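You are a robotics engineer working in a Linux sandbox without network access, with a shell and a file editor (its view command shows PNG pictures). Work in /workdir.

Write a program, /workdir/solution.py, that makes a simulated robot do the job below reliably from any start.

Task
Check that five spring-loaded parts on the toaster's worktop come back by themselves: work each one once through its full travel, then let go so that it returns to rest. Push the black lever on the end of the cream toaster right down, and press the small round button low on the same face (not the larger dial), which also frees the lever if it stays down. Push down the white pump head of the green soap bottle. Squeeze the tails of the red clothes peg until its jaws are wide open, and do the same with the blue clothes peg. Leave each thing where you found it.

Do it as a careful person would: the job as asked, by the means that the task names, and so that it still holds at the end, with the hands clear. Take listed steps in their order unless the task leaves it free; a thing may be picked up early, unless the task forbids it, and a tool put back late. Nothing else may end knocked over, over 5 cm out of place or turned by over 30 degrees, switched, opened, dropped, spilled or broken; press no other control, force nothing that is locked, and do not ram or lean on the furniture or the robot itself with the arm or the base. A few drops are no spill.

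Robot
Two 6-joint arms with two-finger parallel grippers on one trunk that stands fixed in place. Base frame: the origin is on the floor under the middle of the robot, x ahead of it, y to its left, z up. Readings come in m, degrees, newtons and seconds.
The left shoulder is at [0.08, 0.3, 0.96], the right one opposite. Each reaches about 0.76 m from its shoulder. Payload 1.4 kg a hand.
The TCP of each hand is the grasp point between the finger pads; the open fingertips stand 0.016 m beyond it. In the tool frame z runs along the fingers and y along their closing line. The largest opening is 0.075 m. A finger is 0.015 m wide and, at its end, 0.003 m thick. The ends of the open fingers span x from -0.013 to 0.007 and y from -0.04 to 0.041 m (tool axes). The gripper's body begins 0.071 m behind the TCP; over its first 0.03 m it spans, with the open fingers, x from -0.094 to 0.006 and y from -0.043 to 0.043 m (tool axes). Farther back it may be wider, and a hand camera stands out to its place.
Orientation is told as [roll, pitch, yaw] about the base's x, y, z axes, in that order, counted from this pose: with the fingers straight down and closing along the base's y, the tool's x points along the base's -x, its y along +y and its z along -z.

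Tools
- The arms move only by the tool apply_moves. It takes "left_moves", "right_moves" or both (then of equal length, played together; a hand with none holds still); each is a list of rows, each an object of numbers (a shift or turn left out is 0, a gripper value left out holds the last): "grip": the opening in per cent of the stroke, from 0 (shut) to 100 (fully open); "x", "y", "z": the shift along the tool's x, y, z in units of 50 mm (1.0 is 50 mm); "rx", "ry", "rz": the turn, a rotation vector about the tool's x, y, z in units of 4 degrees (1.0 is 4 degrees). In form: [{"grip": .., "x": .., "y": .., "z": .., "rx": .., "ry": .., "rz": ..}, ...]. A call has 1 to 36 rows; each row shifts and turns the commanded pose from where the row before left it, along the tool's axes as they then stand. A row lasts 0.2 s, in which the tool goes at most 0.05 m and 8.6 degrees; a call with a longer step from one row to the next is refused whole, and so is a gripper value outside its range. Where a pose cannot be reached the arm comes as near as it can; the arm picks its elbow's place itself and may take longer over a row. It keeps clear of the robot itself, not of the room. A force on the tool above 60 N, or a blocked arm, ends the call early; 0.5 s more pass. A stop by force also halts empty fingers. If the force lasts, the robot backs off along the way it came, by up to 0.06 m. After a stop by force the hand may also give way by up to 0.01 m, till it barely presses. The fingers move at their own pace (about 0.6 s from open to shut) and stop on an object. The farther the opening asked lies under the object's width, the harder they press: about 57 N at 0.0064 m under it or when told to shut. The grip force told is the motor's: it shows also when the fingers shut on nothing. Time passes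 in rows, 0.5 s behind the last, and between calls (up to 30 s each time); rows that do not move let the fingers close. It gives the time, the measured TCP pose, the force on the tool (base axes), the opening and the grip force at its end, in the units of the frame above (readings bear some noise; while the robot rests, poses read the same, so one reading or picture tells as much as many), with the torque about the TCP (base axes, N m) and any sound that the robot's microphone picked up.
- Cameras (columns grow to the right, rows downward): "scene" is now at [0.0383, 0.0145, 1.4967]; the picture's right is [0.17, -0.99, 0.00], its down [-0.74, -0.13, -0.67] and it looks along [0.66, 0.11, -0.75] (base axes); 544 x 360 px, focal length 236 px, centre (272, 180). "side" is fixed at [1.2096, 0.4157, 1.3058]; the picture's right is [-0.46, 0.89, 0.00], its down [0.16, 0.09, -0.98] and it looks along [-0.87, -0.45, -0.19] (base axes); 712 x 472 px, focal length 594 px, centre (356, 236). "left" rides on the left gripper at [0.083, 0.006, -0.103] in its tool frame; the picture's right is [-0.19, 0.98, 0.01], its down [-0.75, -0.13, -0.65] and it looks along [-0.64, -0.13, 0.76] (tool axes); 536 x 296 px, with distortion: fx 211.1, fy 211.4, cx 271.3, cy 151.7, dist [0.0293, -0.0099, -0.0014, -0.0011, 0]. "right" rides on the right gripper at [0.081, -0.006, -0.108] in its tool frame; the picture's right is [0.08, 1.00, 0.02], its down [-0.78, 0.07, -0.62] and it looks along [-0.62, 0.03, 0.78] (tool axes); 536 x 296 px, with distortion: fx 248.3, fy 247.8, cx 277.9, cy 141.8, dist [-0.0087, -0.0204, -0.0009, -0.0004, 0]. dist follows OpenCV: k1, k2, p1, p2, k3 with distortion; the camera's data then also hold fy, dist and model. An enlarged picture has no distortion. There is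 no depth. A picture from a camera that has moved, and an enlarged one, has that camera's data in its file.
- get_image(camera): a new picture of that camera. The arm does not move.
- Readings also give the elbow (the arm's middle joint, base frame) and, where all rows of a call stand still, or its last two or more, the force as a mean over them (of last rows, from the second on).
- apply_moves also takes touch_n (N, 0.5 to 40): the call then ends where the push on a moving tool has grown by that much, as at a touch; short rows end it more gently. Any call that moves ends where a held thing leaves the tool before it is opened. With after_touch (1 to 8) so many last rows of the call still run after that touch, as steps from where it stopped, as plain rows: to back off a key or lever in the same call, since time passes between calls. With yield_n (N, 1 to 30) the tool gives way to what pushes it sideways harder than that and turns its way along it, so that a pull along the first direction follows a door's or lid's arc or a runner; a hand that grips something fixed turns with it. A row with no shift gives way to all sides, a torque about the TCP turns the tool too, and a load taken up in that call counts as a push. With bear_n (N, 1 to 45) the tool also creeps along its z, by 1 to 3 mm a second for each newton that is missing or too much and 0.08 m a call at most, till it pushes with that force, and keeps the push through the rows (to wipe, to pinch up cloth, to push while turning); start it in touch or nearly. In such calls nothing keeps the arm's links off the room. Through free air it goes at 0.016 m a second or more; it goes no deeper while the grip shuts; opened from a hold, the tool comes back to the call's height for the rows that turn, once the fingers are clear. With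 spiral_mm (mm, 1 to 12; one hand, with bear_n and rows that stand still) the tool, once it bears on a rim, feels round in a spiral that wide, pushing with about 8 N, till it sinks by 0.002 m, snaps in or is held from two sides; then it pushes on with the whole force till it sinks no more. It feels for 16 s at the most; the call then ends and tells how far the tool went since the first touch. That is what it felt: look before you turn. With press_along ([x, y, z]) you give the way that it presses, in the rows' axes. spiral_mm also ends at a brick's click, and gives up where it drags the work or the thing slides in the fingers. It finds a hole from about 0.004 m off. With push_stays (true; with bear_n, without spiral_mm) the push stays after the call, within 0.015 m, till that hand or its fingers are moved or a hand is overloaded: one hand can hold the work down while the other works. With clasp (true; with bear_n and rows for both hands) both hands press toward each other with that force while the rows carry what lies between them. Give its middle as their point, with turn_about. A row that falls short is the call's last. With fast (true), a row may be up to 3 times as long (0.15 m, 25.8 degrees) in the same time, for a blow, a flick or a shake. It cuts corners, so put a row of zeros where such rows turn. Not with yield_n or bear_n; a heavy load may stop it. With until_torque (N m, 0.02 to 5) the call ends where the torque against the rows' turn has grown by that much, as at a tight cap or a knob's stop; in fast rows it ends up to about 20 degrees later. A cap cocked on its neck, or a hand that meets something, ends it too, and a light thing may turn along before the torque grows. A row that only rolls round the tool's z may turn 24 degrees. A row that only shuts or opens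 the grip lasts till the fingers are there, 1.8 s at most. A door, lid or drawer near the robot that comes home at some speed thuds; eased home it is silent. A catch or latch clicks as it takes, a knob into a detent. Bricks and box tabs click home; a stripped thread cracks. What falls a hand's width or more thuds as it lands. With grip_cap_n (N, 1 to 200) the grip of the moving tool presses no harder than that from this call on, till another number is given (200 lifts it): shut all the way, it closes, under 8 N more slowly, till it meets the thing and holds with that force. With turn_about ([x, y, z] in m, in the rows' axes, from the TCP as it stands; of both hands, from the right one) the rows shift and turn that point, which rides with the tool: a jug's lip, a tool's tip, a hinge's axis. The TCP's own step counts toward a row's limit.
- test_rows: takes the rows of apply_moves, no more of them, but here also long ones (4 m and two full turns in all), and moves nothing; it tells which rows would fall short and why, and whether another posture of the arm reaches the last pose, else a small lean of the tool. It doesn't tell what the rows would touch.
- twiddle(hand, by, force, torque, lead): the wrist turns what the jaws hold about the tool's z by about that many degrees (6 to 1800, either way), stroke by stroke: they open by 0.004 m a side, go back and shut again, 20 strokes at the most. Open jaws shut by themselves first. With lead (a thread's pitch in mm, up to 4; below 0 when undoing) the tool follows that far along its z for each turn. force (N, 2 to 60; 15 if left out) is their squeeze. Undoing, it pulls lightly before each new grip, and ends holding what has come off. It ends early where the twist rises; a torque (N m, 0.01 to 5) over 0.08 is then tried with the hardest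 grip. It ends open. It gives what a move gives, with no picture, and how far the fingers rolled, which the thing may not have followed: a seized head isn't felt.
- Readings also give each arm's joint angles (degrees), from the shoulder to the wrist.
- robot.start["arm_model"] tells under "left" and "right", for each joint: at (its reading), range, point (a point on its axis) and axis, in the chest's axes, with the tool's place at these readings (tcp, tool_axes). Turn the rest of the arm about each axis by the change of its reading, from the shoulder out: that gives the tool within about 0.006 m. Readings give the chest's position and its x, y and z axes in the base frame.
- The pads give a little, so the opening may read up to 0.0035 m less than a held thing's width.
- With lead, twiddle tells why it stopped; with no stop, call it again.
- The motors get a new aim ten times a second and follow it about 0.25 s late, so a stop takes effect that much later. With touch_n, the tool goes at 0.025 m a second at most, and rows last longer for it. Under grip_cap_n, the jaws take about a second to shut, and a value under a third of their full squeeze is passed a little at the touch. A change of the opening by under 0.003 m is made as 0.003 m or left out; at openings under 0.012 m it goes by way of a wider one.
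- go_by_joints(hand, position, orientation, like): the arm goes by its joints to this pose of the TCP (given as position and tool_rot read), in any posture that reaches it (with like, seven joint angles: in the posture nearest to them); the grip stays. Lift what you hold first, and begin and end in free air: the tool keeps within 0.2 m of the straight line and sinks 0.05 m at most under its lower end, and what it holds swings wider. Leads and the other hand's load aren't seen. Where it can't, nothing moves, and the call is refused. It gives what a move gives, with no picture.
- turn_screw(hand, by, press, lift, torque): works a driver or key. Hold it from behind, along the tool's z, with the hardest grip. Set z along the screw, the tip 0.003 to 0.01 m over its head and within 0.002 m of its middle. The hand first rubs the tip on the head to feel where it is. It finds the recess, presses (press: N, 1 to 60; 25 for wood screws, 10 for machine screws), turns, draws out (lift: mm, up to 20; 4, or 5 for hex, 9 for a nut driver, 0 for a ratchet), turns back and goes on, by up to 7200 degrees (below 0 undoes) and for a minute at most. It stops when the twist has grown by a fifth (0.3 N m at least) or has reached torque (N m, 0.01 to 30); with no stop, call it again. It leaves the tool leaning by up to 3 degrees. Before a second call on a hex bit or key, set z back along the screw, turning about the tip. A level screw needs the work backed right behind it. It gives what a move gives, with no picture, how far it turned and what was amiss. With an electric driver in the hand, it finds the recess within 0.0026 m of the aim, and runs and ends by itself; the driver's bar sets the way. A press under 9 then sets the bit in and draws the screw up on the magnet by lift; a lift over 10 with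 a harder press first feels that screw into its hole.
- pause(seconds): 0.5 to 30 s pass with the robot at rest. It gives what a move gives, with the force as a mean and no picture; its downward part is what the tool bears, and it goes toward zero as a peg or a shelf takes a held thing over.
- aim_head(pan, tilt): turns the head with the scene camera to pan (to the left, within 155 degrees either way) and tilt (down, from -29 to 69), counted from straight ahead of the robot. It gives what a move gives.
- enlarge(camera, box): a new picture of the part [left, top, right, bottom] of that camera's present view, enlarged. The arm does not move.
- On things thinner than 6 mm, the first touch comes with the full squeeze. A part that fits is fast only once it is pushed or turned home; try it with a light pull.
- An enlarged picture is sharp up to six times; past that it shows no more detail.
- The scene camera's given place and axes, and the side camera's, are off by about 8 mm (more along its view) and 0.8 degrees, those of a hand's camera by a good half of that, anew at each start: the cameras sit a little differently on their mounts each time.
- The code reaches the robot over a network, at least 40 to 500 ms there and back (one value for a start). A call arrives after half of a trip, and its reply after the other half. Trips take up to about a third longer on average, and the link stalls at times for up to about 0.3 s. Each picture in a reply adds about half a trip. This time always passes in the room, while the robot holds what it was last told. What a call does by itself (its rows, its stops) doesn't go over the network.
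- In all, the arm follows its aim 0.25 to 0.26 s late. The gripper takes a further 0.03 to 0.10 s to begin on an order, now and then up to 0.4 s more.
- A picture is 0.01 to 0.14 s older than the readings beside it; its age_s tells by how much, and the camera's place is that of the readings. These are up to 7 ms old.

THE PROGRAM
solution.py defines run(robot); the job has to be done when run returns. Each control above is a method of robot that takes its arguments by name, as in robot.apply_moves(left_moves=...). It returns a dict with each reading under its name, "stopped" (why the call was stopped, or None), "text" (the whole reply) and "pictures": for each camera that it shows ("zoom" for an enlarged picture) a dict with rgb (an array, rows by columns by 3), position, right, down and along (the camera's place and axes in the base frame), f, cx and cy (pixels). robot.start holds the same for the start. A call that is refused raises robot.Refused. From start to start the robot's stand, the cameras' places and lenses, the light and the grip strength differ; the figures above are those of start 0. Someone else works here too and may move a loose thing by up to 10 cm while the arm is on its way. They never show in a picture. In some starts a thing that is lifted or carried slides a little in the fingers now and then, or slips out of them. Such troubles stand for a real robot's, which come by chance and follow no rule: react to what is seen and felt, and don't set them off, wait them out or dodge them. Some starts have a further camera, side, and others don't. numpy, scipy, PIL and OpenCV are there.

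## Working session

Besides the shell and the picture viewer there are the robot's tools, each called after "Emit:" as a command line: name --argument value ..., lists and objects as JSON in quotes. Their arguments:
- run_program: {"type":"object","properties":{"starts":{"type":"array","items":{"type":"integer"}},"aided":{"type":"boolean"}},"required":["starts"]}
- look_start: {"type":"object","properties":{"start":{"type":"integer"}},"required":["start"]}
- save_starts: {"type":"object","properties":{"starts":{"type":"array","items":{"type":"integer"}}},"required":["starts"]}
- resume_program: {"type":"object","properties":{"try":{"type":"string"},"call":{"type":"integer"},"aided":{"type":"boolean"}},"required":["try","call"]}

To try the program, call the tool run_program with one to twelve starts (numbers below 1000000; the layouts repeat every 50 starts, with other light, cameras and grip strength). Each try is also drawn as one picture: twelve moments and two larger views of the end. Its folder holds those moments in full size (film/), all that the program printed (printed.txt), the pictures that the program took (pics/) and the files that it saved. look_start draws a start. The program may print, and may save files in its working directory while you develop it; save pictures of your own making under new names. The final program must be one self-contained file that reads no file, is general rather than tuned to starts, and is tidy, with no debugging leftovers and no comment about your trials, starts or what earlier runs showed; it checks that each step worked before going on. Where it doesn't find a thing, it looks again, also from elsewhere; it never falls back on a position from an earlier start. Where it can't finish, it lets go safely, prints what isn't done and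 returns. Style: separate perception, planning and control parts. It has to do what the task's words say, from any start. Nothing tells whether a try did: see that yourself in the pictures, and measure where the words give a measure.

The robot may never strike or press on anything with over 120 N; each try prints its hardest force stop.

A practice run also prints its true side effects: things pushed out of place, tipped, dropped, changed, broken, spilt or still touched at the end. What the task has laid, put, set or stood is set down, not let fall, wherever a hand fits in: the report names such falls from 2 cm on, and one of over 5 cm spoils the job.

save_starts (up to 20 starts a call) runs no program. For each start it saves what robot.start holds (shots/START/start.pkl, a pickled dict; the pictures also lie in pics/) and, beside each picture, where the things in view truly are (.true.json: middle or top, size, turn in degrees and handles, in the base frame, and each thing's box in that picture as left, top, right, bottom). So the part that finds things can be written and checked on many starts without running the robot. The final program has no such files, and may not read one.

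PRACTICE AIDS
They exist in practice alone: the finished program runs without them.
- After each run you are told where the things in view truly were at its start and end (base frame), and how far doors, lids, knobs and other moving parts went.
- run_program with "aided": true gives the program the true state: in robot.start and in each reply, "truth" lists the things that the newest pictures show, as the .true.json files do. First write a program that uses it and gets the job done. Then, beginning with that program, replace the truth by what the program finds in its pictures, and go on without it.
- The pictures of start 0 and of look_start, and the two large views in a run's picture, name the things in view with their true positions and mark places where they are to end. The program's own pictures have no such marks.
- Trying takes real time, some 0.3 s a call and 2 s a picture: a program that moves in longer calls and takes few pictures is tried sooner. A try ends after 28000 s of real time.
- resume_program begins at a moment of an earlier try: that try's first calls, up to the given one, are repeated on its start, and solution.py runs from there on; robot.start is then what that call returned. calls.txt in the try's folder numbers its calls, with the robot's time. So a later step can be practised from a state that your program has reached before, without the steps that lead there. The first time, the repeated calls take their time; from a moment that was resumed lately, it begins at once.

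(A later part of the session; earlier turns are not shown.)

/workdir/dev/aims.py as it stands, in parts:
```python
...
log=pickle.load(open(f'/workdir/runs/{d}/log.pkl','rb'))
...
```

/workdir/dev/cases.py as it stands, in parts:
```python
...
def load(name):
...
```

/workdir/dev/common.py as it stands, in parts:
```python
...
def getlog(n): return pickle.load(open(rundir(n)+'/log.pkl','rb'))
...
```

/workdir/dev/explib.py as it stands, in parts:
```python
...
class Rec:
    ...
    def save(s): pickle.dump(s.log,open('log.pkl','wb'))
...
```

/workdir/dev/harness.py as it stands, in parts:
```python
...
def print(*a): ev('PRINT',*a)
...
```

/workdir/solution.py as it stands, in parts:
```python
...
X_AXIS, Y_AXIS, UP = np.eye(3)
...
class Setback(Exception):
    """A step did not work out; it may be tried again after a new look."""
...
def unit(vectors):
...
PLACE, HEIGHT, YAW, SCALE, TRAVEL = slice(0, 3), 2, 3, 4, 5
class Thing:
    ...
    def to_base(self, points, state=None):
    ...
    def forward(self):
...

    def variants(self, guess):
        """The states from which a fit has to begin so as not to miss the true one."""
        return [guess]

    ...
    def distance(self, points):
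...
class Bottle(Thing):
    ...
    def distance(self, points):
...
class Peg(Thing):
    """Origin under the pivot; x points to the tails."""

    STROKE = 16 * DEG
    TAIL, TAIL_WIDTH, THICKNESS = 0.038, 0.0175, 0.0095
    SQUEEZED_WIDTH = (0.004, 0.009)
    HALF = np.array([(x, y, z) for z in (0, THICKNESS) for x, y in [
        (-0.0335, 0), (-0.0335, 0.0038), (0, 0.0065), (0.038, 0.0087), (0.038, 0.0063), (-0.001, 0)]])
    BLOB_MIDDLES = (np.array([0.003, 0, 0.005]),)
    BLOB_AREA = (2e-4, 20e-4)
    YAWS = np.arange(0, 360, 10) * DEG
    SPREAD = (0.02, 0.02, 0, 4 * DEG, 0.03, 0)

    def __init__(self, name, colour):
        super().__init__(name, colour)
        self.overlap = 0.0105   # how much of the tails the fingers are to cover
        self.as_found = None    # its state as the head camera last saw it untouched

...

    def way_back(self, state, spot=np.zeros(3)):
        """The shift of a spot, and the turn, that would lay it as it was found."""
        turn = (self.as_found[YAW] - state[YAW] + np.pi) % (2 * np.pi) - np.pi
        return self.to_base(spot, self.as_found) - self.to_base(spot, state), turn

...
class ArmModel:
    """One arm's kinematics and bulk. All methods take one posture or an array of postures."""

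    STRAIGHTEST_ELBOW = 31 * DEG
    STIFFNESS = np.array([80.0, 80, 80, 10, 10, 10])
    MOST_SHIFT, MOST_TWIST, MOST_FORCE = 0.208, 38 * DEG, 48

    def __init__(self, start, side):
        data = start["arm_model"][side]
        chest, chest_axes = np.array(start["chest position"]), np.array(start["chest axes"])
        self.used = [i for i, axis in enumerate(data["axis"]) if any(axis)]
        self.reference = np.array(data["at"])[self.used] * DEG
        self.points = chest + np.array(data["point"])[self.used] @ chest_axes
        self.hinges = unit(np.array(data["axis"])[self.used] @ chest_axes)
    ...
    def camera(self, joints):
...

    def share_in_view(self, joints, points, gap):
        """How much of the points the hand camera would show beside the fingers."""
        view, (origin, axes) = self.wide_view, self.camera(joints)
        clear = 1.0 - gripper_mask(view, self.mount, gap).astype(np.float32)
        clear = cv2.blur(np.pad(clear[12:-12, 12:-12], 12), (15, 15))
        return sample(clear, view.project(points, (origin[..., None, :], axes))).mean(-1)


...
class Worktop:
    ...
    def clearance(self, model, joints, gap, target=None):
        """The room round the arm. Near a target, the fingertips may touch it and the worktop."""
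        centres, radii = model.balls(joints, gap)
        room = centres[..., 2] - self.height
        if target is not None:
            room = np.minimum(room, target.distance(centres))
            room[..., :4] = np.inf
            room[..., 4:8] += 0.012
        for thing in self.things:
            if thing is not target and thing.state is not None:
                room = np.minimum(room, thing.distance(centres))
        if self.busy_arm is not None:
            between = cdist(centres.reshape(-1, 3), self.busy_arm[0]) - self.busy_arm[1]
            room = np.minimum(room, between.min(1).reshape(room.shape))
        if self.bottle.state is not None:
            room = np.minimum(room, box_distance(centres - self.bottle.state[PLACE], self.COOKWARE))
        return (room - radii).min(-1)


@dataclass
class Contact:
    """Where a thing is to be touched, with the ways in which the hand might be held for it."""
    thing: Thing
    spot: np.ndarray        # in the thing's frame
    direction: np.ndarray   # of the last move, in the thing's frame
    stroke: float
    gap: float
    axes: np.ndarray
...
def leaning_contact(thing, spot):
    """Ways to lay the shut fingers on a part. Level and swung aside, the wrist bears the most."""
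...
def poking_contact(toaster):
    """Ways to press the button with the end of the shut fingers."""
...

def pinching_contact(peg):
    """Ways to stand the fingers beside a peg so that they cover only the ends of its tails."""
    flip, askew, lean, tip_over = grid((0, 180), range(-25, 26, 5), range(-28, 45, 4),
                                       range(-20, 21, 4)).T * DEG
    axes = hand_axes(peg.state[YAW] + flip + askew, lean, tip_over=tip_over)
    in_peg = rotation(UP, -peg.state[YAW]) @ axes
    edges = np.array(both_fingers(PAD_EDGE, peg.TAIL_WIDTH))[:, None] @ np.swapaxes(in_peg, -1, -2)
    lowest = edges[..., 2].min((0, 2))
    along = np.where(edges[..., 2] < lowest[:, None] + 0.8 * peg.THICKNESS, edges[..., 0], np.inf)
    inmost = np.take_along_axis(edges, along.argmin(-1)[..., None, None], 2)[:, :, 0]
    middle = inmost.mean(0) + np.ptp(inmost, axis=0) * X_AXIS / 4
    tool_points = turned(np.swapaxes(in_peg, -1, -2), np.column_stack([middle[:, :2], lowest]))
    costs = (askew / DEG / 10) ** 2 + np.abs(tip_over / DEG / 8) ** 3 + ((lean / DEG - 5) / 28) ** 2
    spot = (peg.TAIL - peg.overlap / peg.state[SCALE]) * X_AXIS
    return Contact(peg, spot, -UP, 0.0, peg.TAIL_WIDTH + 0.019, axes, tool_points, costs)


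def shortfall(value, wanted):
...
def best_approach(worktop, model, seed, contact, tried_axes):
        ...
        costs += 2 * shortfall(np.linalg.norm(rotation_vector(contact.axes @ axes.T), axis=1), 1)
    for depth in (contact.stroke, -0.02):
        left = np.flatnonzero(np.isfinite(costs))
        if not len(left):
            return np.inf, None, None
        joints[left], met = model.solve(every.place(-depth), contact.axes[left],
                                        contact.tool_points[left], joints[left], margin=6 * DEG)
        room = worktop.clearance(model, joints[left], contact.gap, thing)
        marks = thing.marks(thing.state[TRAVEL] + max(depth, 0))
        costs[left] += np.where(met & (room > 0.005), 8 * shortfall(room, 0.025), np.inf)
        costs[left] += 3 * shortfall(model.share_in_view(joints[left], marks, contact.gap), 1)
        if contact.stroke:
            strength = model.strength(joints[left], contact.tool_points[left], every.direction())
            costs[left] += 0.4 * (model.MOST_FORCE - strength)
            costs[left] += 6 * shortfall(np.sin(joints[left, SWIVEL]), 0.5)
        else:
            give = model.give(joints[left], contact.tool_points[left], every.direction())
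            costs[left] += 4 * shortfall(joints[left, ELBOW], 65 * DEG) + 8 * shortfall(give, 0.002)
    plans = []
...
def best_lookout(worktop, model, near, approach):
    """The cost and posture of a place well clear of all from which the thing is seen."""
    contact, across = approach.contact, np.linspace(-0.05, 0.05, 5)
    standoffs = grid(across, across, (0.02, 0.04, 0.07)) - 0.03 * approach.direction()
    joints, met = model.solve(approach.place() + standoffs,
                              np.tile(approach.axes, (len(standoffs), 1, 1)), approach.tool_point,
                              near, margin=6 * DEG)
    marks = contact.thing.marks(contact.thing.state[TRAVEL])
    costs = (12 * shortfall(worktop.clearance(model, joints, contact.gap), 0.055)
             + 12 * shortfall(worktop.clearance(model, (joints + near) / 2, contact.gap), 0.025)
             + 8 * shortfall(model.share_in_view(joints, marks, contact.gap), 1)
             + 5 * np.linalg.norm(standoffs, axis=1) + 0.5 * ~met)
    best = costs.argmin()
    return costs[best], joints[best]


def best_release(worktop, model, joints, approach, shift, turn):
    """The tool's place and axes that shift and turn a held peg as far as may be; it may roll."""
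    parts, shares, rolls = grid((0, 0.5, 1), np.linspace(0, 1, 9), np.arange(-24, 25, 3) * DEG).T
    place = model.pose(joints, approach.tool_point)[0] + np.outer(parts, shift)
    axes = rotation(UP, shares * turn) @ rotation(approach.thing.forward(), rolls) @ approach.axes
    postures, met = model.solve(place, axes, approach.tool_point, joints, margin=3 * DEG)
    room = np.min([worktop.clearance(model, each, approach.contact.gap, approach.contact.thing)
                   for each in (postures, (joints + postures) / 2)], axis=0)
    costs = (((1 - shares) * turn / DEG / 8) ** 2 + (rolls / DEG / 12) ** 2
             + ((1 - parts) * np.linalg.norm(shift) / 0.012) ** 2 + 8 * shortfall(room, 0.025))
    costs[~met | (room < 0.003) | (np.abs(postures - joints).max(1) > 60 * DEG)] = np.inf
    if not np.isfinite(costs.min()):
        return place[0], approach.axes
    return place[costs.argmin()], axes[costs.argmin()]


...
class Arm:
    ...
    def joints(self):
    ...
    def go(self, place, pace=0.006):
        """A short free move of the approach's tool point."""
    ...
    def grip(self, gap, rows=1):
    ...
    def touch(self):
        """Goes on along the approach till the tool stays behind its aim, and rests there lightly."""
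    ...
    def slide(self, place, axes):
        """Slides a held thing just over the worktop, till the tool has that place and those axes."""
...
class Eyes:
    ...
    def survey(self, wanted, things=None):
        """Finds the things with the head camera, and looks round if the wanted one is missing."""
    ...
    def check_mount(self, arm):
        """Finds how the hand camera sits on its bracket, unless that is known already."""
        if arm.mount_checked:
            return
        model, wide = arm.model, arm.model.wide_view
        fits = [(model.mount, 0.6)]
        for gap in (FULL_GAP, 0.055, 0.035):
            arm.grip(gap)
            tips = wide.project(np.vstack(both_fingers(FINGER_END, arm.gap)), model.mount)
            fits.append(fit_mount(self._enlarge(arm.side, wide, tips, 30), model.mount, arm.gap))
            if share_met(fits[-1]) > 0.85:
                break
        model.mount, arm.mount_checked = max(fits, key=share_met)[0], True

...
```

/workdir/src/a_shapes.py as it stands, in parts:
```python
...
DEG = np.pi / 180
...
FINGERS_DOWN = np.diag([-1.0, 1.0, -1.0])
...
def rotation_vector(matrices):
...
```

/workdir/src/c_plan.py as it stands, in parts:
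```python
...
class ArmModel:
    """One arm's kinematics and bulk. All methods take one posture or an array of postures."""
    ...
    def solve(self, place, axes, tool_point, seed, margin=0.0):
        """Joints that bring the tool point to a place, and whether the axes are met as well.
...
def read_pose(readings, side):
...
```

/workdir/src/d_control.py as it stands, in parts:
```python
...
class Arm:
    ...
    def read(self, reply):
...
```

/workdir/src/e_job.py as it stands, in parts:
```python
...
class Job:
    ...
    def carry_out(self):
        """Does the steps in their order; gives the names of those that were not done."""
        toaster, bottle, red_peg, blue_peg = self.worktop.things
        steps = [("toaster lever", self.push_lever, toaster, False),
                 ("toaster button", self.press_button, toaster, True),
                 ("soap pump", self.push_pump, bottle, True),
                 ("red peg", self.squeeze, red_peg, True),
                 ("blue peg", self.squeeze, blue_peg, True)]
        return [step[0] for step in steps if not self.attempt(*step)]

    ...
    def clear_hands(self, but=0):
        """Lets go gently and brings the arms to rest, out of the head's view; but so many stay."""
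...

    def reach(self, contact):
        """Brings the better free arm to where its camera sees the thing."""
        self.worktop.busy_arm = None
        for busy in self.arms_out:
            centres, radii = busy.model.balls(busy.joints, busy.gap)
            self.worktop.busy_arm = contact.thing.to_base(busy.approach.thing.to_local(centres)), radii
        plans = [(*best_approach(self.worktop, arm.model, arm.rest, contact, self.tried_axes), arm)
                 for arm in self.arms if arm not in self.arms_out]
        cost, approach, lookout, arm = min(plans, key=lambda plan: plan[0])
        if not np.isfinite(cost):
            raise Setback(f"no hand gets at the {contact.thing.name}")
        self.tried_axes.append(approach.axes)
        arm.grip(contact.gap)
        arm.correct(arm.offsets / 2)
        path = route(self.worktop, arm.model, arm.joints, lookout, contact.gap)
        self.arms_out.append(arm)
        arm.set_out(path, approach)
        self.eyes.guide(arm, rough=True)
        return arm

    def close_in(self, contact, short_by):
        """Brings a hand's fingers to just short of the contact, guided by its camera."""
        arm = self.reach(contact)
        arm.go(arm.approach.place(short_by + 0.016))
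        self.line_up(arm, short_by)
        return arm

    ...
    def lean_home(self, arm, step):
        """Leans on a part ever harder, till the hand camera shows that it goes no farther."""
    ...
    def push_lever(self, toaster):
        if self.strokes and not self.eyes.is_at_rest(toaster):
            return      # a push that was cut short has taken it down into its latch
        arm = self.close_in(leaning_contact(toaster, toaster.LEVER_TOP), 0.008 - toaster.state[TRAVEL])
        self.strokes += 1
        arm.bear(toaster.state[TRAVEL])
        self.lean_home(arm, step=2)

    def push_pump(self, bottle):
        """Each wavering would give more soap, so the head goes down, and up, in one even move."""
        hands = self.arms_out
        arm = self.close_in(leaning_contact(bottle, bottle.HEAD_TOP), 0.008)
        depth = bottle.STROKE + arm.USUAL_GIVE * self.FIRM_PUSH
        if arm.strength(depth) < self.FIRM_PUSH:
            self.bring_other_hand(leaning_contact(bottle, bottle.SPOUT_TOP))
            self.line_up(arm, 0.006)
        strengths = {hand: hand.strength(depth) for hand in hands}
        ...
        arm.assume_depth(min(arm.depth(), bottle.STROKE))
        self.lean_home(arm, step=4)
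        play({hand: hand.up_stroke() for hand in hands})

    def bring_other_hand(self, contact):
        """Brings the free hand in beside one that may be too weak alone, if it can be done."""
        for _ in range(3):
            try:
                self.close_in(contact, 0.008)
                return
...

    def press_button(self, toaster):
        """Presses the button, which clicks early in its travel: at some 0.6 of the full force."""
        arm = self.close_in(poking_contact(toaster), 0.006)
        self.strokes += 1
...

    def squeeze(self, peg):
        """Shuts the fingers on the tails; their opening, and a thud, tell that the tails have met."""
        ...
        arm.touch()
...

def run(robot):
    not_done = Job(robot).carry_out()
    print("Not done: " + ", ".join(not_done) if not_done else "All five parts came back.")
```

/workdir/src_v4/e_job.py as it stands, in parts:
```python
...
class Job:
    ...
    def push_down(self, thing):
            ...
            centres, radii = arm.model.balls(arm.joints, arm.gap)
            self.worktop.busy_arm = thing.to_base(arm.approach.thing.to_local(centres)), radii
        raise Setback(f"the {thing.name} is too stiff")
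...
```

```bash
cd /workdir && cat dev/common.py; python3 - <<'E'
import pickle
L=pickle.load(open('runs/072_start89/log.pkl','rb'))
for i in (101,103,104,154,155,156,157):
    n,k,r=L[i]; print(i,n,{a:(len(b) if isinstance(b,list) else b) for a,b in k.items()}, r['left_joint angles'],r['left_ft_force'],r['left_wrist_torque'],r['left_position'])
print(L[103][2]['text'][:700]); print([{a:round(b,2) for a,b in x.items()} for x in L[103][1]['left_moves']])
E
grep -l "arm was blocked" runs/*/events.txt runs/*/printed.txt | tr '\n' ' '
```

```text
import sys,glob,pickle,json
sys.path.insert(0,'/workdir/tmp')
from mont import mont
exec(compile(''.join(open(f).read() for f in sorted(glob.glob('/workdir/src/*.py'))),'solution.py','exec'))
np.set_printoptions(precision=3,suppress=True,linewidth=200)
def getlog(n): return pickle.load(open(rundir(n)+'/log.pkl','rb'))
def overlay(view,shapes,hidden=None,img=None):
    im=np.ascontiguousarray((view.rgb if img is None else img).astype(np.uint8))
    if not isinstance(shapes[0],list): shapes=[shapes]
    z=np.zeros(im.shape[:2],np.uint8)
    b,n,_,_=match_outline([z.astype(np.float32)]*len(shapes),shapes,z if hidden is None else hidden,3)
    for u,v in np.round(b@np.vstack(sum(shapes,[]))).astype(int): im[v,u]=(0,255,255)
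    if hidden is not None: cv2.drawContours(im,cv2.findContours(hidden,cv2.RETR_LIST,cv2.CHAIN_APPROX_NONE)[0],-1,(255,0,255),1)
    return im
def raxes(r,s): return Rotation.from_euler('xyz',r[s+'_tool_rot'],degrees=True).as_matrix()@FINGERS_DOWN
def shot_truth(i):
    T={}
    for f in glob.glob(f'/workdir/shots/{i}/pics/*.true.json'):
        for t in json.load(open(f))['things']: T[(t['name'],tuple(t['centre']))]=t
    return list(T.values())
def true_states(L):
    N={t['name']:t for t in L}; S={}
    if 'toaster' in N:
        t=N['toaster']; y=(t['yaw']+90)*DEG
        S['toaster']=np.r_[np.array(t['centre'][:2])-0.135*np.array([np.cos(y),np.sin(y)]),t['foot_top_z'][0],y,1,N['toaster lever']['now'] if 'toaster lever' in N else 0]
    if 'washing-up liquid pump' in N:
        t=N['washing-up liquid pump']; S['soap bottle']=np.r_[t['centre'][:2],t['foot_top_z'][0],(t['yaw']-90)*DEG,1,0]
    for nm,j in(('red peg','seventh clothes peg jaw'),('blue peg','ninth clothes peg jaw')):
        if j in N:
            c=[t for t in L if t['name']=='clothes peg' and np.linalg.norm(np.array(t['centre'])-N[j]['pivot'])<0.015]
            if c: S[nm]=np.r_[N[j]['pivot'],(c[0]['yaw']-90)*DEG,c[0]['size'][1]/0.072,N[j]['now']*DEG]
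    return S
def sdiff(a,b):
    d=a-b; d[3]=(d[3]+np.pi)%(2*np.pi)-np.pi
    return (d*[1e3,1e3,1e3,1/DEG,100,1e3]).round(1)
SHOTS=sorted(int(p.split('/')[-1]) for p in glob.glob('/workdir/shots/*'))
_fit=fit_outline
CALLS=[]
def fit_outline(tone,draw,guess,spread,reach,slack,hidden=None):
    r=_fit(tone,draw,guess,spread,reach,slack,hidden); CALLS[:]=[(tone,draw,guess,spread,hidden,r)]; return r
def refine(cases,p0,sig,setshape,iters=4,minmet=0.5):
    p=np.array(p0,float); p0=p.copy(); sig=np.array(sig,float)*np.ones(len(p))
    for it in range(iters):
        H=np.eye(len(p)); g=-(p-p0)/sig; rms=[]; mets=[]
        for c in cases:
            setshape(p); c(); tone,draw,guess,spread,hidden,(x,met)=CALLS[0]; mets.append(met)
            if met<minmet: continue
            hidden=np.zeros(tone[0].shape,np.uint8) if hidden is None else hidden
            b,n,m,cl=match_outline(tone,draw(x),hidden,5); d0=draw; draw=lambda x:sum(d0(x),[]); pts=b@np.vstack(draw(x))
            w=cl/(1+m**2)*min(1,100/len(m)); rms.append(np.median(abs(m[cl])))
            spread=np.asarray(spread); free=np.diag(spread)[spread>0]; ch=(x-guess)[spread>0]/spread[spread>0]
            A=np.array([((b@np.vstack(draw(x+.01*f))-pts)*n).sum(1)/.01 for f in free])
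            B=[]
            for f in np.diag(sig):
                setshape(p+.01*f); B.append(((b@np.vstack(draw(x))-pts)*n).sum(1)/.01)
            B=np.array(B); Ai=np.linalg.inv(A*w@A.T+np.eye(len(A))); C=B*w@A.T
            H+=B*w@B.T-C@Ai@C.T; g+=B*w@m-C@Ai@(A*w@m-ch)
        p=p+np.linalg.solve(H,g)*sig
        print(it,len(rms),'/',len(cases),'med miss',round(np.mean(rms),2),'met',round(np.mean(mets),2),p.round(1))
    print('sd',(np.sqrt(np.diag(np.linalg.inv(H)))*sig).round(1)); setshape(p); return p

def rundir(n):
    n,_,s=str(n).partition('s'); return glob.glob(f'/workdir/runs/{int(n):03d}_start{s or "*"}')[0]
101 apply_moves {'left_moves': 9} [-11.2, 28.1, 0.0, 101.0, -23.3, 17.6, 82.4] [-7.8, 0.8, 42.0] [0.43, -0.11, 0.69] [0.5351, 0.2191, 1.057]
103 apply_moves {'left_moves': 5} [-11.4, 25.9, 0.0, 101.0, -28.5, 17.0, 84.4] [-1.1, -0.4, 2.9] [0.11, -0.05, 0.01] [0.5316, 0.2199, 1.0826]
104 go_by_joints {'hand': 'left', 'position': 3, 'orientation': 3, 'like': 7} [-11.3, 25.9, 0.0, 101.0, -29.5, 16.8, 84.9] [4.8, 1.1, 1.3] [0.01, -0.1, -0.04] [0.5311, 0.2192, 1.0843]
154 apply_moves {'left_moves': 4} [27.4, 27.8, 0.0, 86.2, 38.5, 116.3, 19.7] [-3.2, 1.5, 1.8] [-0.06, 0.05, -0.06] [0.4969, 0.1422, 0.9253]
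155 apply_moves {'left_moves': 3} [27.3, 27.9, 0.0, 86.2, 38.8, 116.4, 19.7] [-5.0, 2.2, 1.5] [0.01, -0.06, 0.0] [0.496, 0.1426, 0.9247]
156 apply_moves {'left_moves': 13} [29.5, 34.0, 0.0, 76.5, 49.4, 124.5, 26.3] [-3.9, 4.1, -1.6] [-0.06, 0.04, 0.0] [0.4966, 0.1425, 0.9268]
157 apply_moves {'left_moves': 3} [29.5, 33.8, 0.0, 76.6, 50.1, 126.7, 25.9] [-3.0, 3.5, 1.3] [-0.04, -0.06, 0.03] [0.4959, 0.1502, 0.931]
time_s: 178.0
left_position: [0.5316, 0.2199, 1.0826]
left_tool_rot: [-87.6, 2.4, 28.3]
left_ft_force: [-1.1, -0.4, 2.9]
left_wrist_torque: [0.11, -0.05, 0.01]
left_finger_gap: 0.0
left_finger_force: 45.4
left_joint angles: [-11.4, 25.9, 0.0, 101.0, -28.5, 17.0, 84.4]
left_elbow: [0.1931, 0.327, 1.1969]
right_position: [0.3494, -0.3404, 1.0794]
right_tool_rot: [0.0, -35.3, -7.7]
right_ft_force: [-0.6, -0.1, 0.5]
right_wrist_torque: [0.0, -0.02, -0.01]
right_finger_gap: 0.0
right_finger_force: 42.0
right_joint angles: [-8.0, -14.9, 0.0, 98.8, 60.9, 89.9, -0.2]
right_elbow: [0.0132, -0.293, 1.2148]
left joints allow a turn about the tool's z of: [200.0, -30.0]
chest position: [-0.0001, 0.0002,
[{'x': 0.01, 'y': 0.03, 'z': -0.02, 'rx': -0.05, 'ry': -0.04, 'rz': -0.1}, {'x': 0.02, 'y': 0.08, 'z': -0.04, 'rx': -0.11, 'ry': -0.09, 'rz': -0.21}, {'x': 0.02, 'y': 0.08, 'z': -0.04, 'rx': -0.11, 'ry': -0.09, 'rz': -0.21}, {'x': 0.01, 'y': 0.04, 'z': -0.02, 'rx': -0.05, 'ry': -0.04, 'rz': -0.1}, {}]
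```

```bash
cd /workdir && cat tmp/mont.py; cat > dev/release.py <<'E'
import glob,re,sys,ast,numpy as np
rows=[]
for pat in sys.argv[1:]:
  for f in sorted(glob.glob(f'runs/{pat}_*/events.txt')):
    L=open(f).read().split('\n')
    for i,l in enumerate(L):
        m=re.search(r"grip slide rel (\[.*?\]) tipover (-?\d+) askew (-?\d+) \[.*?\] (\[.+\])",l)
        if not m: continue
        n=[x for x in L[i+1:i+4] if ' grip ' in x]; p=[x for x in L[i-3:i] if ' grip ' in x]
        if not n or not p: continue
        a=re.search(r"rel (\[.*?\]) \[.*?\] (\[.+\])",n[0]); g=p[-1].split()[3]
        b4=ast.literal_eval(re.search(r"rel (\[.*?\]) \[.*?\] (\[.+\])",p[-1])[2])
        h,e=np.array(ast.literal_eval(m[4])),np.array(ast.literal_eval(a[2]))
        rows.append((abs(int(m[2])),f[5:-11],g,b4,h.tolist(),e.tolist(),(np.array(ast.literal_eval(a[1]))-ast.literal_eval(m[1])).round().astype(int).tolist()))
rows.sort(reverse=True)
for r in rows:
    if r[0]>=7 or max(map(abs,np.subtract(r[5],r[4])))>7: print(*r)
print(len(rows))
E
python3 dev/release.py '03?' '04?' '05?' '07?'; python3 - <<'E'
exec(open('/workdir/dev/common.py').read())
L=getlog('72s89')
ims=[L[i][2]['pictures']['zoom']['rgb'] for i in (136,147,163,181,183,200)]
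from PIL import Image
W,H=400,280; im=Image.new('RGB',(W*3,H*2))
for i,a in enumerate(ims): im.paste(Image.fromarray(np.asarray(a,np.uint8)).resize((W,H)),(W*(i%3),H*(i//3)))
im.save('tmp/m89.png')
E
```

```text
import sys
from PIL import Image, ImageDraw
def mont(files,out,cols=3,scale=1.0,labels=None):
    ims=[Image.open(f).convert('RGB') if isinstance(f,str) else Image.fromarray(f) for f in files]
    if scale!=1: ims=[i.resize((int(i.width*scale),int(i.height*scale)),Image.LANCZOS) for i in ims]
    w=max(i.width for i in ims);h=max(i.height for i in ims)
    rows=(len(ims)+cols-1)//cols
    M=Image.new('RGB',(w*cols,h*rows))
    d=ImageDraw.Draw(M)
    for k,i in enumerate(ims):
        M.paste(i,(k%cols*w,k//cols*h))
        lab=labels[k] if labels else (files[k].split('/')[-1] if isinstance(files[k],str) else str(k))
        d.text((k%cols*w+3,k//cols*h+2),lab,fill=(255,255,0),stroke_width=1,stroke_fill=(0,0,0))
    M.save(out)
if __name__=='__main__':
    mont(sys.argv[4:],sys.argv[1],int(sys.argv[2]),float(sys.argv[3]))
23 043_start13 0.0073 [-11, 1, 2, 15] [-6, -1, 6, 12] [-8, -2, 0, 14] [0, -1, -3]
21 035_start11 0.0075 [-1, 3, 1, -19] [-3, 1, 3, -11] [-2, 5, 0, -2] [2, 4, 5]
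18 072_start89 0.0088 [0, 5, 1, -16] [-1, 6, 2, -9] [10, 4, 0, 67] [0, 8, 4]
18 035_start10 0.0081 [-1, -2, 2, -5] [-2, -1, 4, -9] [4, -6, 0, 4] [0, 4, 2]
18 030_start1 0.0094 [-4, -1, 0, 1] [-4, 3, 3, 2] [-2, -12, 0, 13] [-1, 0, 0]
14 043_start51 0.0085 [-13, -2, 1, 11] [-17, 5, 3, 7] [-16, 4, 0, 16] [-1, 0, -1]
14 035_start14 0.0072 [-3, 1, 2, -9] [-4, 3, 3, -9] [-2, 2, 0, 1] [0, 7, 2]
12 030_start2 0.0081 [3, 2, 1, -7] [2, 1, 1, -7] [3, -1, 0, 1] [0, 3, 1]
11 030_start7 0.0091 [3, 4, 1, -22] [2, 1, 3, -11] [2, 0, 0, 1] [0, 3, 1]
10 072_start80 0.0083 [-6, -2, 1, 3] [-4, 0, 2, 2] [-3, -1, 0, 11] [0, 2, 0]
10 043_start17 0.0071 [0, 1, 1, -8] [0, -2, 2, -8] [4, -4, 0, 1] [-1, 8, 3]
10 043_start16 0.0068 [1, 1, 0, -15] [0, -7, 5, -16] [0, -8, 0, -11] [-1, 0, 0]
9 043_start13 0.0078 [-1, 1, 0, -11] [-1, -1, 1, -10] [0, -6, 0, 0] [-1, -9, 2]
8 072_start91 0.007 [0, 1, 4, -11] [2, 2, 3, -10] [4, 4, 0, -1] [0, 0, 0]
8 072_start82 0.007 [-3, -2, 1, -4] [-2, -2, 1, -9] [-2, -3, 0, -1] [0, 4, 1]
8 049_start4 0.0078 [-3, 0, 1, -9] [-2, 0, 1, -9] [1, 1, 0, -1] [0, 7, 2]
8 043_start0 0.0081 [-2, -1, 0, -5] [-2, -2, 0, -5] [2, -1, 0, 2] [1, 2, 0]
8 030_start5 0.0076 [-2, -2, 1, -7] [-3, -1, 1, -6] [-6, -8, 0, 11] [0, 0, 2]
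8 030_start5 0.007 [-3, 1, 1, -8] [-3, 1, 3, -8] [2, 1, 0, 3] [-1, 7, 1]
7 072_start84 0.008 [-2, -1, 0, -8] [-2, 0, 1, -7] [1, 0, 0, 2] [0, 6, 2]
7 043_start53 0.0075 [-1, 0, 0, -10] [0, -1, 0, -10] [0, -3, 0, 0] [0, -8, 1]
6 035_start9 0.0082 [-2, -2, 0, -9] [-2, -3, 0, -9] [-1, -4, 0, 0] [0, -5, 2]
4 072_start90 0.0075 [-3, -2, 3, -9] [-3, -1, 3, -8] [0, 0, 0, 1] [0, 9, 2]
4 072_start89 0.0069 [-1, 1, 1, -8] [-1, 1, 1, -8] [-2, -1, 0, 0] [1, 4, 1]
4 072_start88 0.0075 [-5, 6, 1, -8] [-5, 3, 1, -9] [-3, 3, 0, 1] [0, -5, 0]
4 072_start87 0.0064 [-4, 0, 0, -9] [-4, 0, 1, -9] [-2, 0, 0, 0] [0, 7, 1]
4 072_start86 0.008 [-4, 0, 0, -8] [-4, 0, 0, -8] [-2, -1, 0, 0] [1, 5, 1]
4 072_start84 0.0076 [-2, 2, 1, -7] [-2, 1, 1, -7] [-3, -4, 0, 1] [-2, -8, 2]
4 072_start82 0.0069 [-6, -2, 0, -4] [-4, -2, 2, -9] [-4, -3, 0, 0] [0, 0, 0]
4 049_start56 0.0089 [0, 9, 0, -14] [0, 8, 3, -9] [1, 7, 0, 2] [0, 1, 1]
4 049_start52 0.0073 [-1, 2, 0, -12] [-5, 2, 2, -7] [-4, 1, 0, 2] [-1, 0, 0]
4 049_start52 0.0073 [-1, 1, 0, -10] [-1, 1, 0, -10] [2, 0, 0, 0] [-1, 4, 1]
4 048_start52 0.0076 [1, 1, 0, -8] [3, 2, 0, -10] [6, 1, 0, 0] [0, 6, 2]
4 048_start4 0.0085 [-3, -1, 0, -11] [-3, -1, 0, -11] [-3, -2, 0, -1] [0, 4, 0]
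4 043_start53 0.0064 [-5, 2, 0, -9] [-4, 2, 1, -9] [-3, 1, 0, 0] [-1, 4, 1]
4 043_start19 0.0078 [-1, -2, 0, -7] [1, -2, 0, -7] [2, -2, 0, 2] [0, 0, 0]
4 035_start9 0.0078 [-1, 1, 0, -8] [-2, 2, 1, -8] [-2, 0, 0, 0] [0, 2, 1]
4 035_start8 0.0059 [-3, 7, 0, -14] [-5, 9, 1, -8] [-3, 8, 0, 0] [-1, 4, 0]
4 035_start3 0.007 [-4, 2, 0, -11] [-4, 2, 0, -11] [-5, 1, 0, 0] [-1, 3, 1]
4 035_start15 0.0083 [-3, 0, 0, -9] [-3, 0, 0, -9] [-2, 0, 0, 0] [1, 4, 1]
4 035_start11 0.007 [-3, 0, 1, -8] [-2, 0, 1, -8] [-2, -1, 0, 0] [0, 3, 1]
4 030_start7 0.0086 [-2, -2, 0, -11] [-2, -1, 0, -11] [0, -2, 0, 0] [1, 1, 0]
4 030_start6 0.0095 [-3, 5, 1, -9] [-3, 5, 1, -9] [-2, 5, 0, 1] [0, -3, 1]
4 030_start1 0.0082 [-5, -1, 0, -8] [-5, -1, 0, -8] [-3, -2, 0, 1] [0, 8, 2]
3 072_start80 0.0077 [0, 2, 2, -5] [1, 0, 2, -6] [2, -1, 0, 2] [0, 0, 0]
3 043_start18 0.0072 [0, 2, 0, -8] [2, 2, 0, -7] [3, 1, 0, 1] [0, -4, 0]
1 035_start8 0.0073 [-3, -1, 1, -8] [-3, -2, 1, -8] [-2, -2, 0, 1] [1, 0, 0]
0 072_start91 0.0073 [4, 1, 0, -7] [2, 1, 1, -7] [2, 0, 0, 1] [0, 0, 0]
0 072_start87 0.0067 [0, 0, 1, -7] [0, 0, 1, -7] [1, 0, 0, 1] [1, -1, 1]
0 072_start86 0.008 [-1, 2, 0, -7] [-2, 1, 2, -8] [-1, 3, 0, 0] [0, 1, 0]
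0 072_start85 0.0093 [-2, 0, 0, -10] [-2, 0, 0, -9] [-1, 0, 0, 1] [0, 0, 0]
0 072_start81 0.0085 [0, -2, 0, -9] [0, -2, 1, -9] [2, -1, 0, 0] [1, 1, 1]
0 049_start4 0.0081 [1, 4, 0, -8] [0, 4, 2, -8] [1, 3, 0, 0] [-1, 0, 0]
0 048_start4 0.0081 [-1, 5, 0, -9] [-16, 7, 2, 0] [-15, 7, 0, 8] [0, 0, 0]
0 048_start4 0.0078 [-1, 2, 0, -6] [-1, 4, 0, -9] [-1, 2, 0, 0] [-1, -5, 0]
0 043_start19 0.0078 [-1, 2, 0, -8] [-2, 1, 0, -8] [0, 1, 0, 1] [0, -1, 0]
0 043_start18 0.0079 [-2, 1, 0, -10] [-1, 2, 1, -10] [0, 0, 0, 1] [0, -1, 1]
0 035_start3 0.007 [-2, -1, 0, -12] [-3, -1, 0, -11] [-2, -2, 0, 0] [1, 5, 0]
0 035_start12 0.0075 [-3, 2, 0, -8] [-3, 0, 2, -8] [-1, 3, 0, 1] [2, -1, 1]
0 035_start10 0.0076 [-1, -4, 1, -8] [-2, -3, 2, -7] [0, -4, 0, 2] [1, 1, 0]
0 030_start6 0.0074 [3, 1, 0, -10] [4, 1, 2, -10] [2, -1, 0, 0] [0, 0, 0]
0 030_start4 0.0081 [-2, 0, 0, -9] [-2, 0, 0, -9] [-1, -1, 0, 0] [1, 4, 1]
80
```

View /workdir/tmp/m89.png

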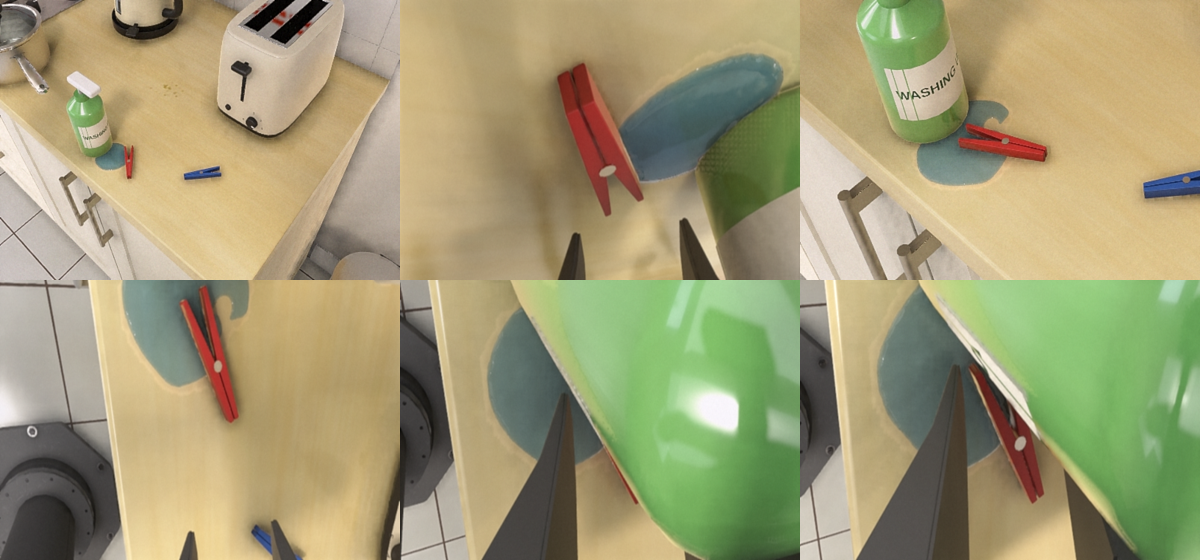

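```bash
cd /workdir && cat dev/aims.py | head -30; cat > dev/gap.py <<'E'
exec(open('/workdir/dev/common.py').read())
def scan(d):
    L=pickle.load(open(d+'/log.pkl','rb')); out=[]
    for s in('left','right'):
        p,R=read_pose(L[0][2],s); M=ArmModel(L[0][2],s)
        prev=None
        for i,(n,k,r) in enumerate(L):
            if n=='go_by_joints' and k['hand']==s:
                p,R=np.array(k['position']),Rotation.from_euler('xyz',k['orientation'],degrees=True).as_matrix()@FINGERS_DOWN
            if n=='apply_moves' and s+'_moves' in k:
                for row in k[s+'_moves']:
                    p=p+R@np.array([row.get(a,0) for a in 'xyz'])*.05; R=R@Rotation.from_rotvec(np.array([row.get('r'+a,0) for a in 'xyz'])*4*DEG).as_matrix()
                blocked='blocked' in str(r['stopped']); rr=prev if blocked else r
                q,Q=read_pose(rr,s); sh,tw=np.linalg.norm(p-q),np.linalg.norm(rotation_vector(R@Q.T))/DEG
                if (sh>.17 or tw>33 or blocked) and (blocked or not r['stopped']):
                    j=np.array(rr[s+'_joint angles'])[M.used]*DEG; a,met=M.solve(p,R,np.zeros(3),j)
                    out.append((d[5:],i,s[0],round(sh,3),round(tw,1),((a-j)/DEG).round().astype(int).tolist(),'BLOCKED' if blocked else ''))
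                prev=r
    return out
A=[]
for pat in sys.argv[1:]:
    for d in sorted(glob.glob(f'runs/{pat}*')):
        try: A+=scan(d)
        except Exception as e: pass
for x in [a for a in A if a[-1]]: print(*x)
ok=[a for a in A if not a[-1]]
for x in sorted(ok,key=lambda a:-a[3])[:5]+sorted(ok,key=lambda a:-a[4])[:6]: print(*x)
E
python3 dev/gap.py 072 051 043 038 018_start0 012_start9 009_start5
```

```text
import sys; sys.path.insert(0,'/workdir/tmp')
import pickle,numpy as np,sol as S
np.set_printoptions(precision=3,suppress=True,linewidth=200)
d,side,lo,hi=sys.argv[1],sys.argv[2],int(sys.argv[3]),int(sys.argv[4])
log=pickle.load(open(f'/workdir/runs/{d}/log.pkl','rb'))
m=S.ArmModel(log[0][2],side)
print(m.low/S.DEG,m.high/S.DEG)
from scipy.spatial.transform import Rotation as R
p=A=None
for i,(c,k,r) in enumerate(log[:hi+1]):
    if c=='go_by_joints' and k['hand']==side:
        p=np.array(k['position']); A=R.from_euler('xyz',k['orientation'],degrees=True).as_matrix()@S.FINGERS_DOWN; q=np.array(k['like'])[m.used]*S.DEG
    if c=='apply_moves' and side+'_moves' in k and p is not None:
        for row in k[side+'_moves']:
            p=p+A@np.array([row.get(x,0) for x in 'xyz'])*0.05; A=A@R.from_rotvec(np.array([row.get('r'+x,0) for x in 'xyz'])*4*S.DEG).as_matrix()
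            q,ok=m.solve(p,A,np.zeros(3),q)
        if i>=lo:
            tcp,now,pts,h=m.chain(q); J=np.concatenate([np.cross(h,tcp-pts),0.3*h],-1)
            print(i,'aim',p,(q/S.DEG).round(1),ok,'sv',np.linalg.svd(J)[1][-1].round(4),'det',np.linalg.det(J).round(6),'act',np.array(r[side+'_joint angles'])[m.used])
072_start89 103 l 0.202 38.1 [0, 12, 11, 21, 12, -9] BLOCKED
038_start10 24 l 0.234 35.3 [0, 19, 14, 13, 0, -11] BLOCKED
012_start9 109 l 0.228 34.1 [0, 14, 11, 16, 14, -12] BLOCKED
012_start9 151 l 0.225 34.6 [0, 14, 11, 16, 15, -11] BLOCKED
012_start9 194 l 0.223 34.2 [1, 14, 11, 16, 15, -11] BLOCKED
009_start5 46 r 0.211 41.5 [0, 12, 3, 25, -12, 5] BLOCKED
009_start5 47 r 0.259 50.6 [-1, 15, 8, 26, -15, 3] 
038_start2 24 l 0.219 33.3 [0, 15, 9, 17, 0, -9] 
038_start58 24 l 0.212 30.7 [0, 14, 9, 16, -1, -9] 
038_start9 26 l 0.211 33.0 [0, 16, 10, 17, -1, -11] 
038_start8 24 l 0.209 28.6 [0, 14, 9, 15, -1, -9] 
009_start5 47 r 0.259 50.6 [-1, 15, 8, 26, -15, 3] 
009_start5 48 r 0.189 39.8 [-2, 9, 14, 13, -15, -5] 
072_start90 91 l 0.202 35.8 [0, 15, 9, 20, 0, -9] 
038_start10 43 l 0.203 35.8 [0, 15, 10, 21, -1, -12] 
009_start5 44 r 0.196 35.7 [0, 10, 6, 19, -11, 5] 
072_start89 124 l 0.192 35.5 [0, 12, 9, 21, 10, -10] 
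```

```bash
cd /workdir && cat dev/ed.py; cat dev/plantest.py | head -40; cp -r src src_v11a; python3 - <<'E'
import glob
F={p:open(p).read() for p in sorted(glob.glob('src/*.py'))}
def rep(a,b):
    hits=[p for p in F if a in F[p]]; assert len(hits)==1 and F[hits[0]].count(a)==1,(a,hits)
    F[hits[0]]=F[hits[0]].replace(a,b)
rep("0.208, 38 * DEG, 48","0.208, 36.5 * DEG, 48")
rep('''    SQUEEZED_WIDTH = (0.004, 0.009)
''','''    SQUEEZED_WIDTH = (0.004, 0.009)
    JAWS = -0.026
''')
rep("self.overlap = 0.0105   # how much of the tails the fingers are to cover","self.tails = 0.0275     # the x from which on the fingers are to cover it for a squeeze")
rep("    TAIL, TAIL_WIDTH, THICKNESS = 0.038, 0.0175, 0.0095\n    SQUEEZED_WIDTH = (0.004, 0.009)\n    JAWS = -0.026\n","    JAWS, TAIL_WIDTH, THICKNESS = -0.026, 0.0175, 0.0095\n    SQUEEZED_WIDTH = (0.004, 0.009)\n")
rep('''    def variants(self, guess):
        return [np.append(guess[PLACE]''','''    def is_astray(self):
        if self.as_found is None:
            return False
        shift, turn = self.way_back()
        return abs(turn) > 24 * DEG or np.linalg.norm(shift[:2]) > 0.04

    def variants(self, guess):
        return [np.append(guess[PLACE]''')
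rep("def way_back(self, state, spot=np.zeros(3)):","def way_back(self, spot=np.zeros(3)):")
rep("(self.as_found[YAW] - state[YAW] + np.pi)","(self.as_found[YAW] - self.state[YAW] + np.pi)")
rep("self.to_base(spot, self.as_found) - self.to_base(spot, state), turn","self.to_base(spot, self.as_found) - self.to_base(spot), turn")
rep('''    def share_in_view(self, joints, points, gap):
        """How much of the points the hand camera would show beside the fingers."""''','''    def in_view(self, joints, points, gap):
        """How well the hand camera would show each of the points beside the fingers, 0 to 1."""''')
rep("(origin[..., None, :], axes))).mean(-1)","(origin[..., None, :], axes)))")
rep('''        return (room - radii).min(-1)
''','''        return (room - radii).min(-1)

    def share_seen(self, model, joints, contact, depth=0.0):
        """How much of the thing to be touched the hand camera would show, past the bottle too."""
        marks = contact.thing.marks(contact.thing.state[TRAVEL] + depth)
        seen = model.in_view(joints, marks, contact.gap)
        if contact.thing is not self.bottle and self.bottle.state is not None:
            sight_lines = np.linspace(marks, model.camera(joints)[0][..., None, :], 8)
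            seen = seen * (self.bottle.distance(sight_lines).min(0) > 0.004)
        return seen.mean(-1)
''')
rep('''def pinching_contact(peg):
    """Ways to stand the fingers beside a peg so that they cover only the ends of its tails."""''','''def pinching_contact(peg, x):
    """Ways to stand the fingers beside a peg so that they cover it from x on toward the tails."""''')
rep('''    spot = (peg.TAIL - peg.overlap / peg.state[SCALE]) * X_AXIS
    return Contact(peg, spot, -UP,''','''    return Contact(peg, x * X_AXIS, -UP,''')
rep('''        marks = thing.marks(thing.state[TRAVEL] + max(depth, 0))
''','''        seen = worktop.share_seen(model, joints[left], contact, max(depth, 0))
''')
rep("costs[left] += 3 * shortfall(model.share_in_view(joints[left], marks, contact.gap), 1)","costs[left] += 3 * shortfall(seen, 1) + 20 * shortfall(seen, 0.4)")
rep('''    marks = contact.thing.marks(contact.thing.state[TRAVEL])
    costs = (12''','''    costs = (12''')
rep("shortfall(model.share_in_view(joints, marks, contact.gap), 1)","shortfall(worktop.share_seen(model, joints, contact), 1)")
rep('''    costs = (((1 - shares) * turn / DEG / 8) ** 2 + (rolls / DEG / 12) ** 2
''','''    tip_overs = np.abs(np.arcsin(axes[:, 2, 1])) / DEG    # a peg may spring out under a high finger
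    costs = (((1 - shares) * turn / DEG / 8) ** 2 + (rolls / DEG / 12) ** 2 + (tip_overs / 12) ** 4
''')
rep('''                 ("blue peg", self.squeeze, blue_peg, True)]''','''                 ("blue peg", self.squeeze, blue_peg, True),
                 ("red peg's place", self.lay_back, red_peg, False),
                 ("blue peg's place", self.lay_back, blue_peg, False)]''')
rep('''    def reach(self, contact):
        """Brings the better free arm to where its camera sees the thing."""
        self.worktop.busy_arm = None
''','''    def reach(self, contacts):
        """Picks the best contact and free arm, and brings that arm's camera to see the thing."""
        thing, gap, self.worktop.busy_arm = contacts[0].thing, contacts[0].gap, None
''')
rep("self.worktop.busy_arm = contact.thing.to_base(","self.worktop.busy_arm = thing.to_base(")
rep("for arm in self.arms if arm not in self.arms_out]","for contact in contacts for arm in self.arms if arm not in self.arms_out]")
rep("no hand gets at the {contact.thing.name}","no hand gets at the {thing.name}")
rep("        arm.grip(contact.gap)\n","        arm.grip(gap)\n")
rep("arm.joints, lookout, contact.gap)","arm.joints, lookout, gap)")
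rep('''    def close_in(self, contact, short_by):
        """Brings a hand's fingers to just short of the contact, guided by its camera."""
        arm = self.reach(contact)''','''    def close_in(self, short_by, *contacts):
        """Brings a hand's fingers to just short of one of the contacts, guided by its camera."""
        arm = self.reach(contacts)''')
rep("self.close_in(leaning_contact(toaster, toaster.LEVER_TOP), 0.008 - toaster.state[TRAVEL])","self.close_in(0.008 - toaster.state[TRAVEL], leaning_contact(toaster, toaster.LEVER_TOP))")
rep("self.close_in(leaning_contact(bottle, bottle.HEAD_TOP), 0.008)","self.close_in(0.008, leaning_contact(bottle, bottle.HEAD_TOP))")
rep("self.close_in(contact, 0.008)","self.close_in(0.008, contact)")
rep("self.close_in(poking_contact(toaster), 0.006)","self.close_in(0.006, poking_contact(toaster))")
rep('''        self.lean_home(arm, step=4)
''','''        try:
            self.lean_home(arm, step=4)
        except Setback:
            if arm.approach.thing.state[TRAVEL] > bottle.STROKE - 0.002:
                return      # it was seen right down before the push was cut short
            raise
''')
p='src/e_job.py'; s=F[p]; a=s.index("    def squeeze(self, peg):"); b=s.index("\n\ndef run(robot)")
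F[p]=s[:a]+'''    def pinch(self, peg, *xs):
        """Stands the fingers on the worktop on both sides of a peg, and shuts them."""
        arm = self.close_in(0.014, *[pinching_contact(peg, x) for x in xs])
        if peg.as_found is None:
            peg.as_found = peg.state
        arm.touch()
        arm.grip(peg.TAIL_WIDTH + 0.009, rows=2)    # a tilted hand has to sink as it shuts
        arm.sounds = ""
        arm.grip(0)
        return arm

    def squeeze(self, peg):
        """Shuts the fingers on the tails; their opening, and a thud, tell that the tails have met."""
        arm = self.pinch(peg, peg.tails)
        least, most = np.array(peg.SQUEEZED_WIDTH) * peg.state[SCALE]
        if not least < arm.gap < most + 0.0015 * ("thud" in arm.sounds):
            peg.tails += -0.004 if arm.gap <= least else 0.003
            raise Setback(f"the fingers shut to {1000 * arm.gap:.1f} mm, not on the tails' ends")
        self.slide_back(arm, peg)

    def slide_back(self, arm, peg):
        """Brings a held peg, which has turned to lie along the fingers, to how it was found."""
        approach = arm.approach
        along_fingers = np.cross(approach.axes[:, 1], UP)
        along_fingers *= along_fingers @ approach.thing.forward()
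        shift, turn = peg.way_back(approach.contact.spot)
        turn -= np.arcsin(np.cross(approach.thing.forward(), unit(along_fingers))[2])
        shift[HEIGHT] = 0
        arm.slide(*best_release(self.worktop, arm.model, arm.joints, approach, shift, turn))

    def lay_back(self, peg):
        """Lays a peg as it was found, should it have sprung aside when it was let go."""
        if peg.is_astray():
            self.slide_back(self.pinch(peg, peg.JAWS, peg.tails), peg)
            self.clear_hands()
            self.eyes.survey(peg, [peg])
        if peg.is_astray():
            raise Setback("it does not yet lie as it was found")
'''+s[b:]
for p,s in F.items(): open(p,'w').write(s)
E
sh dev/build.sh final && wc -l solution.py
```

```text
def sub(f,a,b):
    f='/workdir/src/'+{'a':'a_shapes','b':'b_percept','c':'c_plan','d':'d_control','e':'e_job'}[f]+'.py' if len(f)==1 else f
    s=open(f).read(); assert s.count(a)==1,(f,s.count(a),a); open(f,'w').write(s.replace(a,b))
def between(f,a,b,new):
    f='/workdir/src/'+{'a':'a_shapes','b':'b_percept','c':'c_plan','d':'d_control','e':'e_job'}[f]+'.py' if len(f)==1 else f
    s=open(f).read(); i=s.index(a); j=s.index(b,i+1) if b else len(s); open(f,'w').write(s[:i]+new+s[j:])
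exec(open('/workdir/dev/common.py').read())
import time
class R0: pass
def hlr(R):
    z=R[:,2]; h=np.arctan2(z[1],z[0]); l=np.arccos(-z[2]); r=rotation_vector(hand_axes(h,l).T@R)[2]; return np.round(np.array([h,l,r])/DEG).astype(int)
PG=grid((0, 180), range(-25, 26, 5), range(-28, 45, 4),range(-20, 21, 4)).astype(int)
def setup(i):
    r=R0(); r.start=pickle.load(open(f'shots/{i}/start.pkl','rb')); J=Job(r); L=shot_truth(i); S=true_states(L)
    for t in J.worktop.things: t.state=S.get(t.name)
    J.worktop.height=S['toaster'][2]; return J,L
if __name__=='__main__':
  for i in map(int,sys.argv[2:]):
    J,L=setup(i); W=J.worktop; T=W.toaster; B=W.bottle
    C={'l':leaning_contact(T,T.SPOTS[0],T.PART,T.STROKE),'h':leaning_contact(T,T.TOP_SPOT,T.TOP,0.001),'b':poking_contact(T),'p':leaning_contact(B,B.SPOTS[0],B.PART,B.STROKE)}|{k:pinching_contact(p) for k,p in zip('ru',W.pegs) if p.state is not None}
    for k,c in C.items():
        if k not in sys.argv[1]: continue
        T.state[5]=0.076*(k in 'bh'); t0=time.time()
        P=[(*best_approach(W,a.model,a.rest,c,[]),a) for a in J.arms if not(k=='b' and W.busy_arm and a is held)]; cost,ap,q,a=min(P,key=lambda p:p[0])
        if not np.isfinite(cost): print(i,k,'NONE'); continue
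        qe,_=a.model.solve(ap.place(-c.stroke),ap.axes,ap.tool_point,q)
        path=route(W,a.model,a.rest,q,c.gap)
        sh=a.model.share_in_view(q[None],c.thing.marks(c.thing.state[5]),c.gap)[0]
        d=hlr(ap.axes) if k in 'lbph' else PG[np.abs(c.axes-ap.axes).sum((1,2)).argmin()]
        print(i,k,a.side[0],f'{cost:.1f}',d,np.round(qe/DEG).astype(int),'room',[int(1e3*x) for x in(W.clearance(a.model,qe,c.gap,c.thing),W.clearance(a.model,q,c.gap),W.clearance(a.model,path,c.gap).min())],'S',a.model.strength(qe,ap.tool_point,ap.direction()),f'view {sh:.1f}')
        W.busy_arm=a.model.balls(qe,0) if k=='h' else None; held=a
1409 solution.py
```

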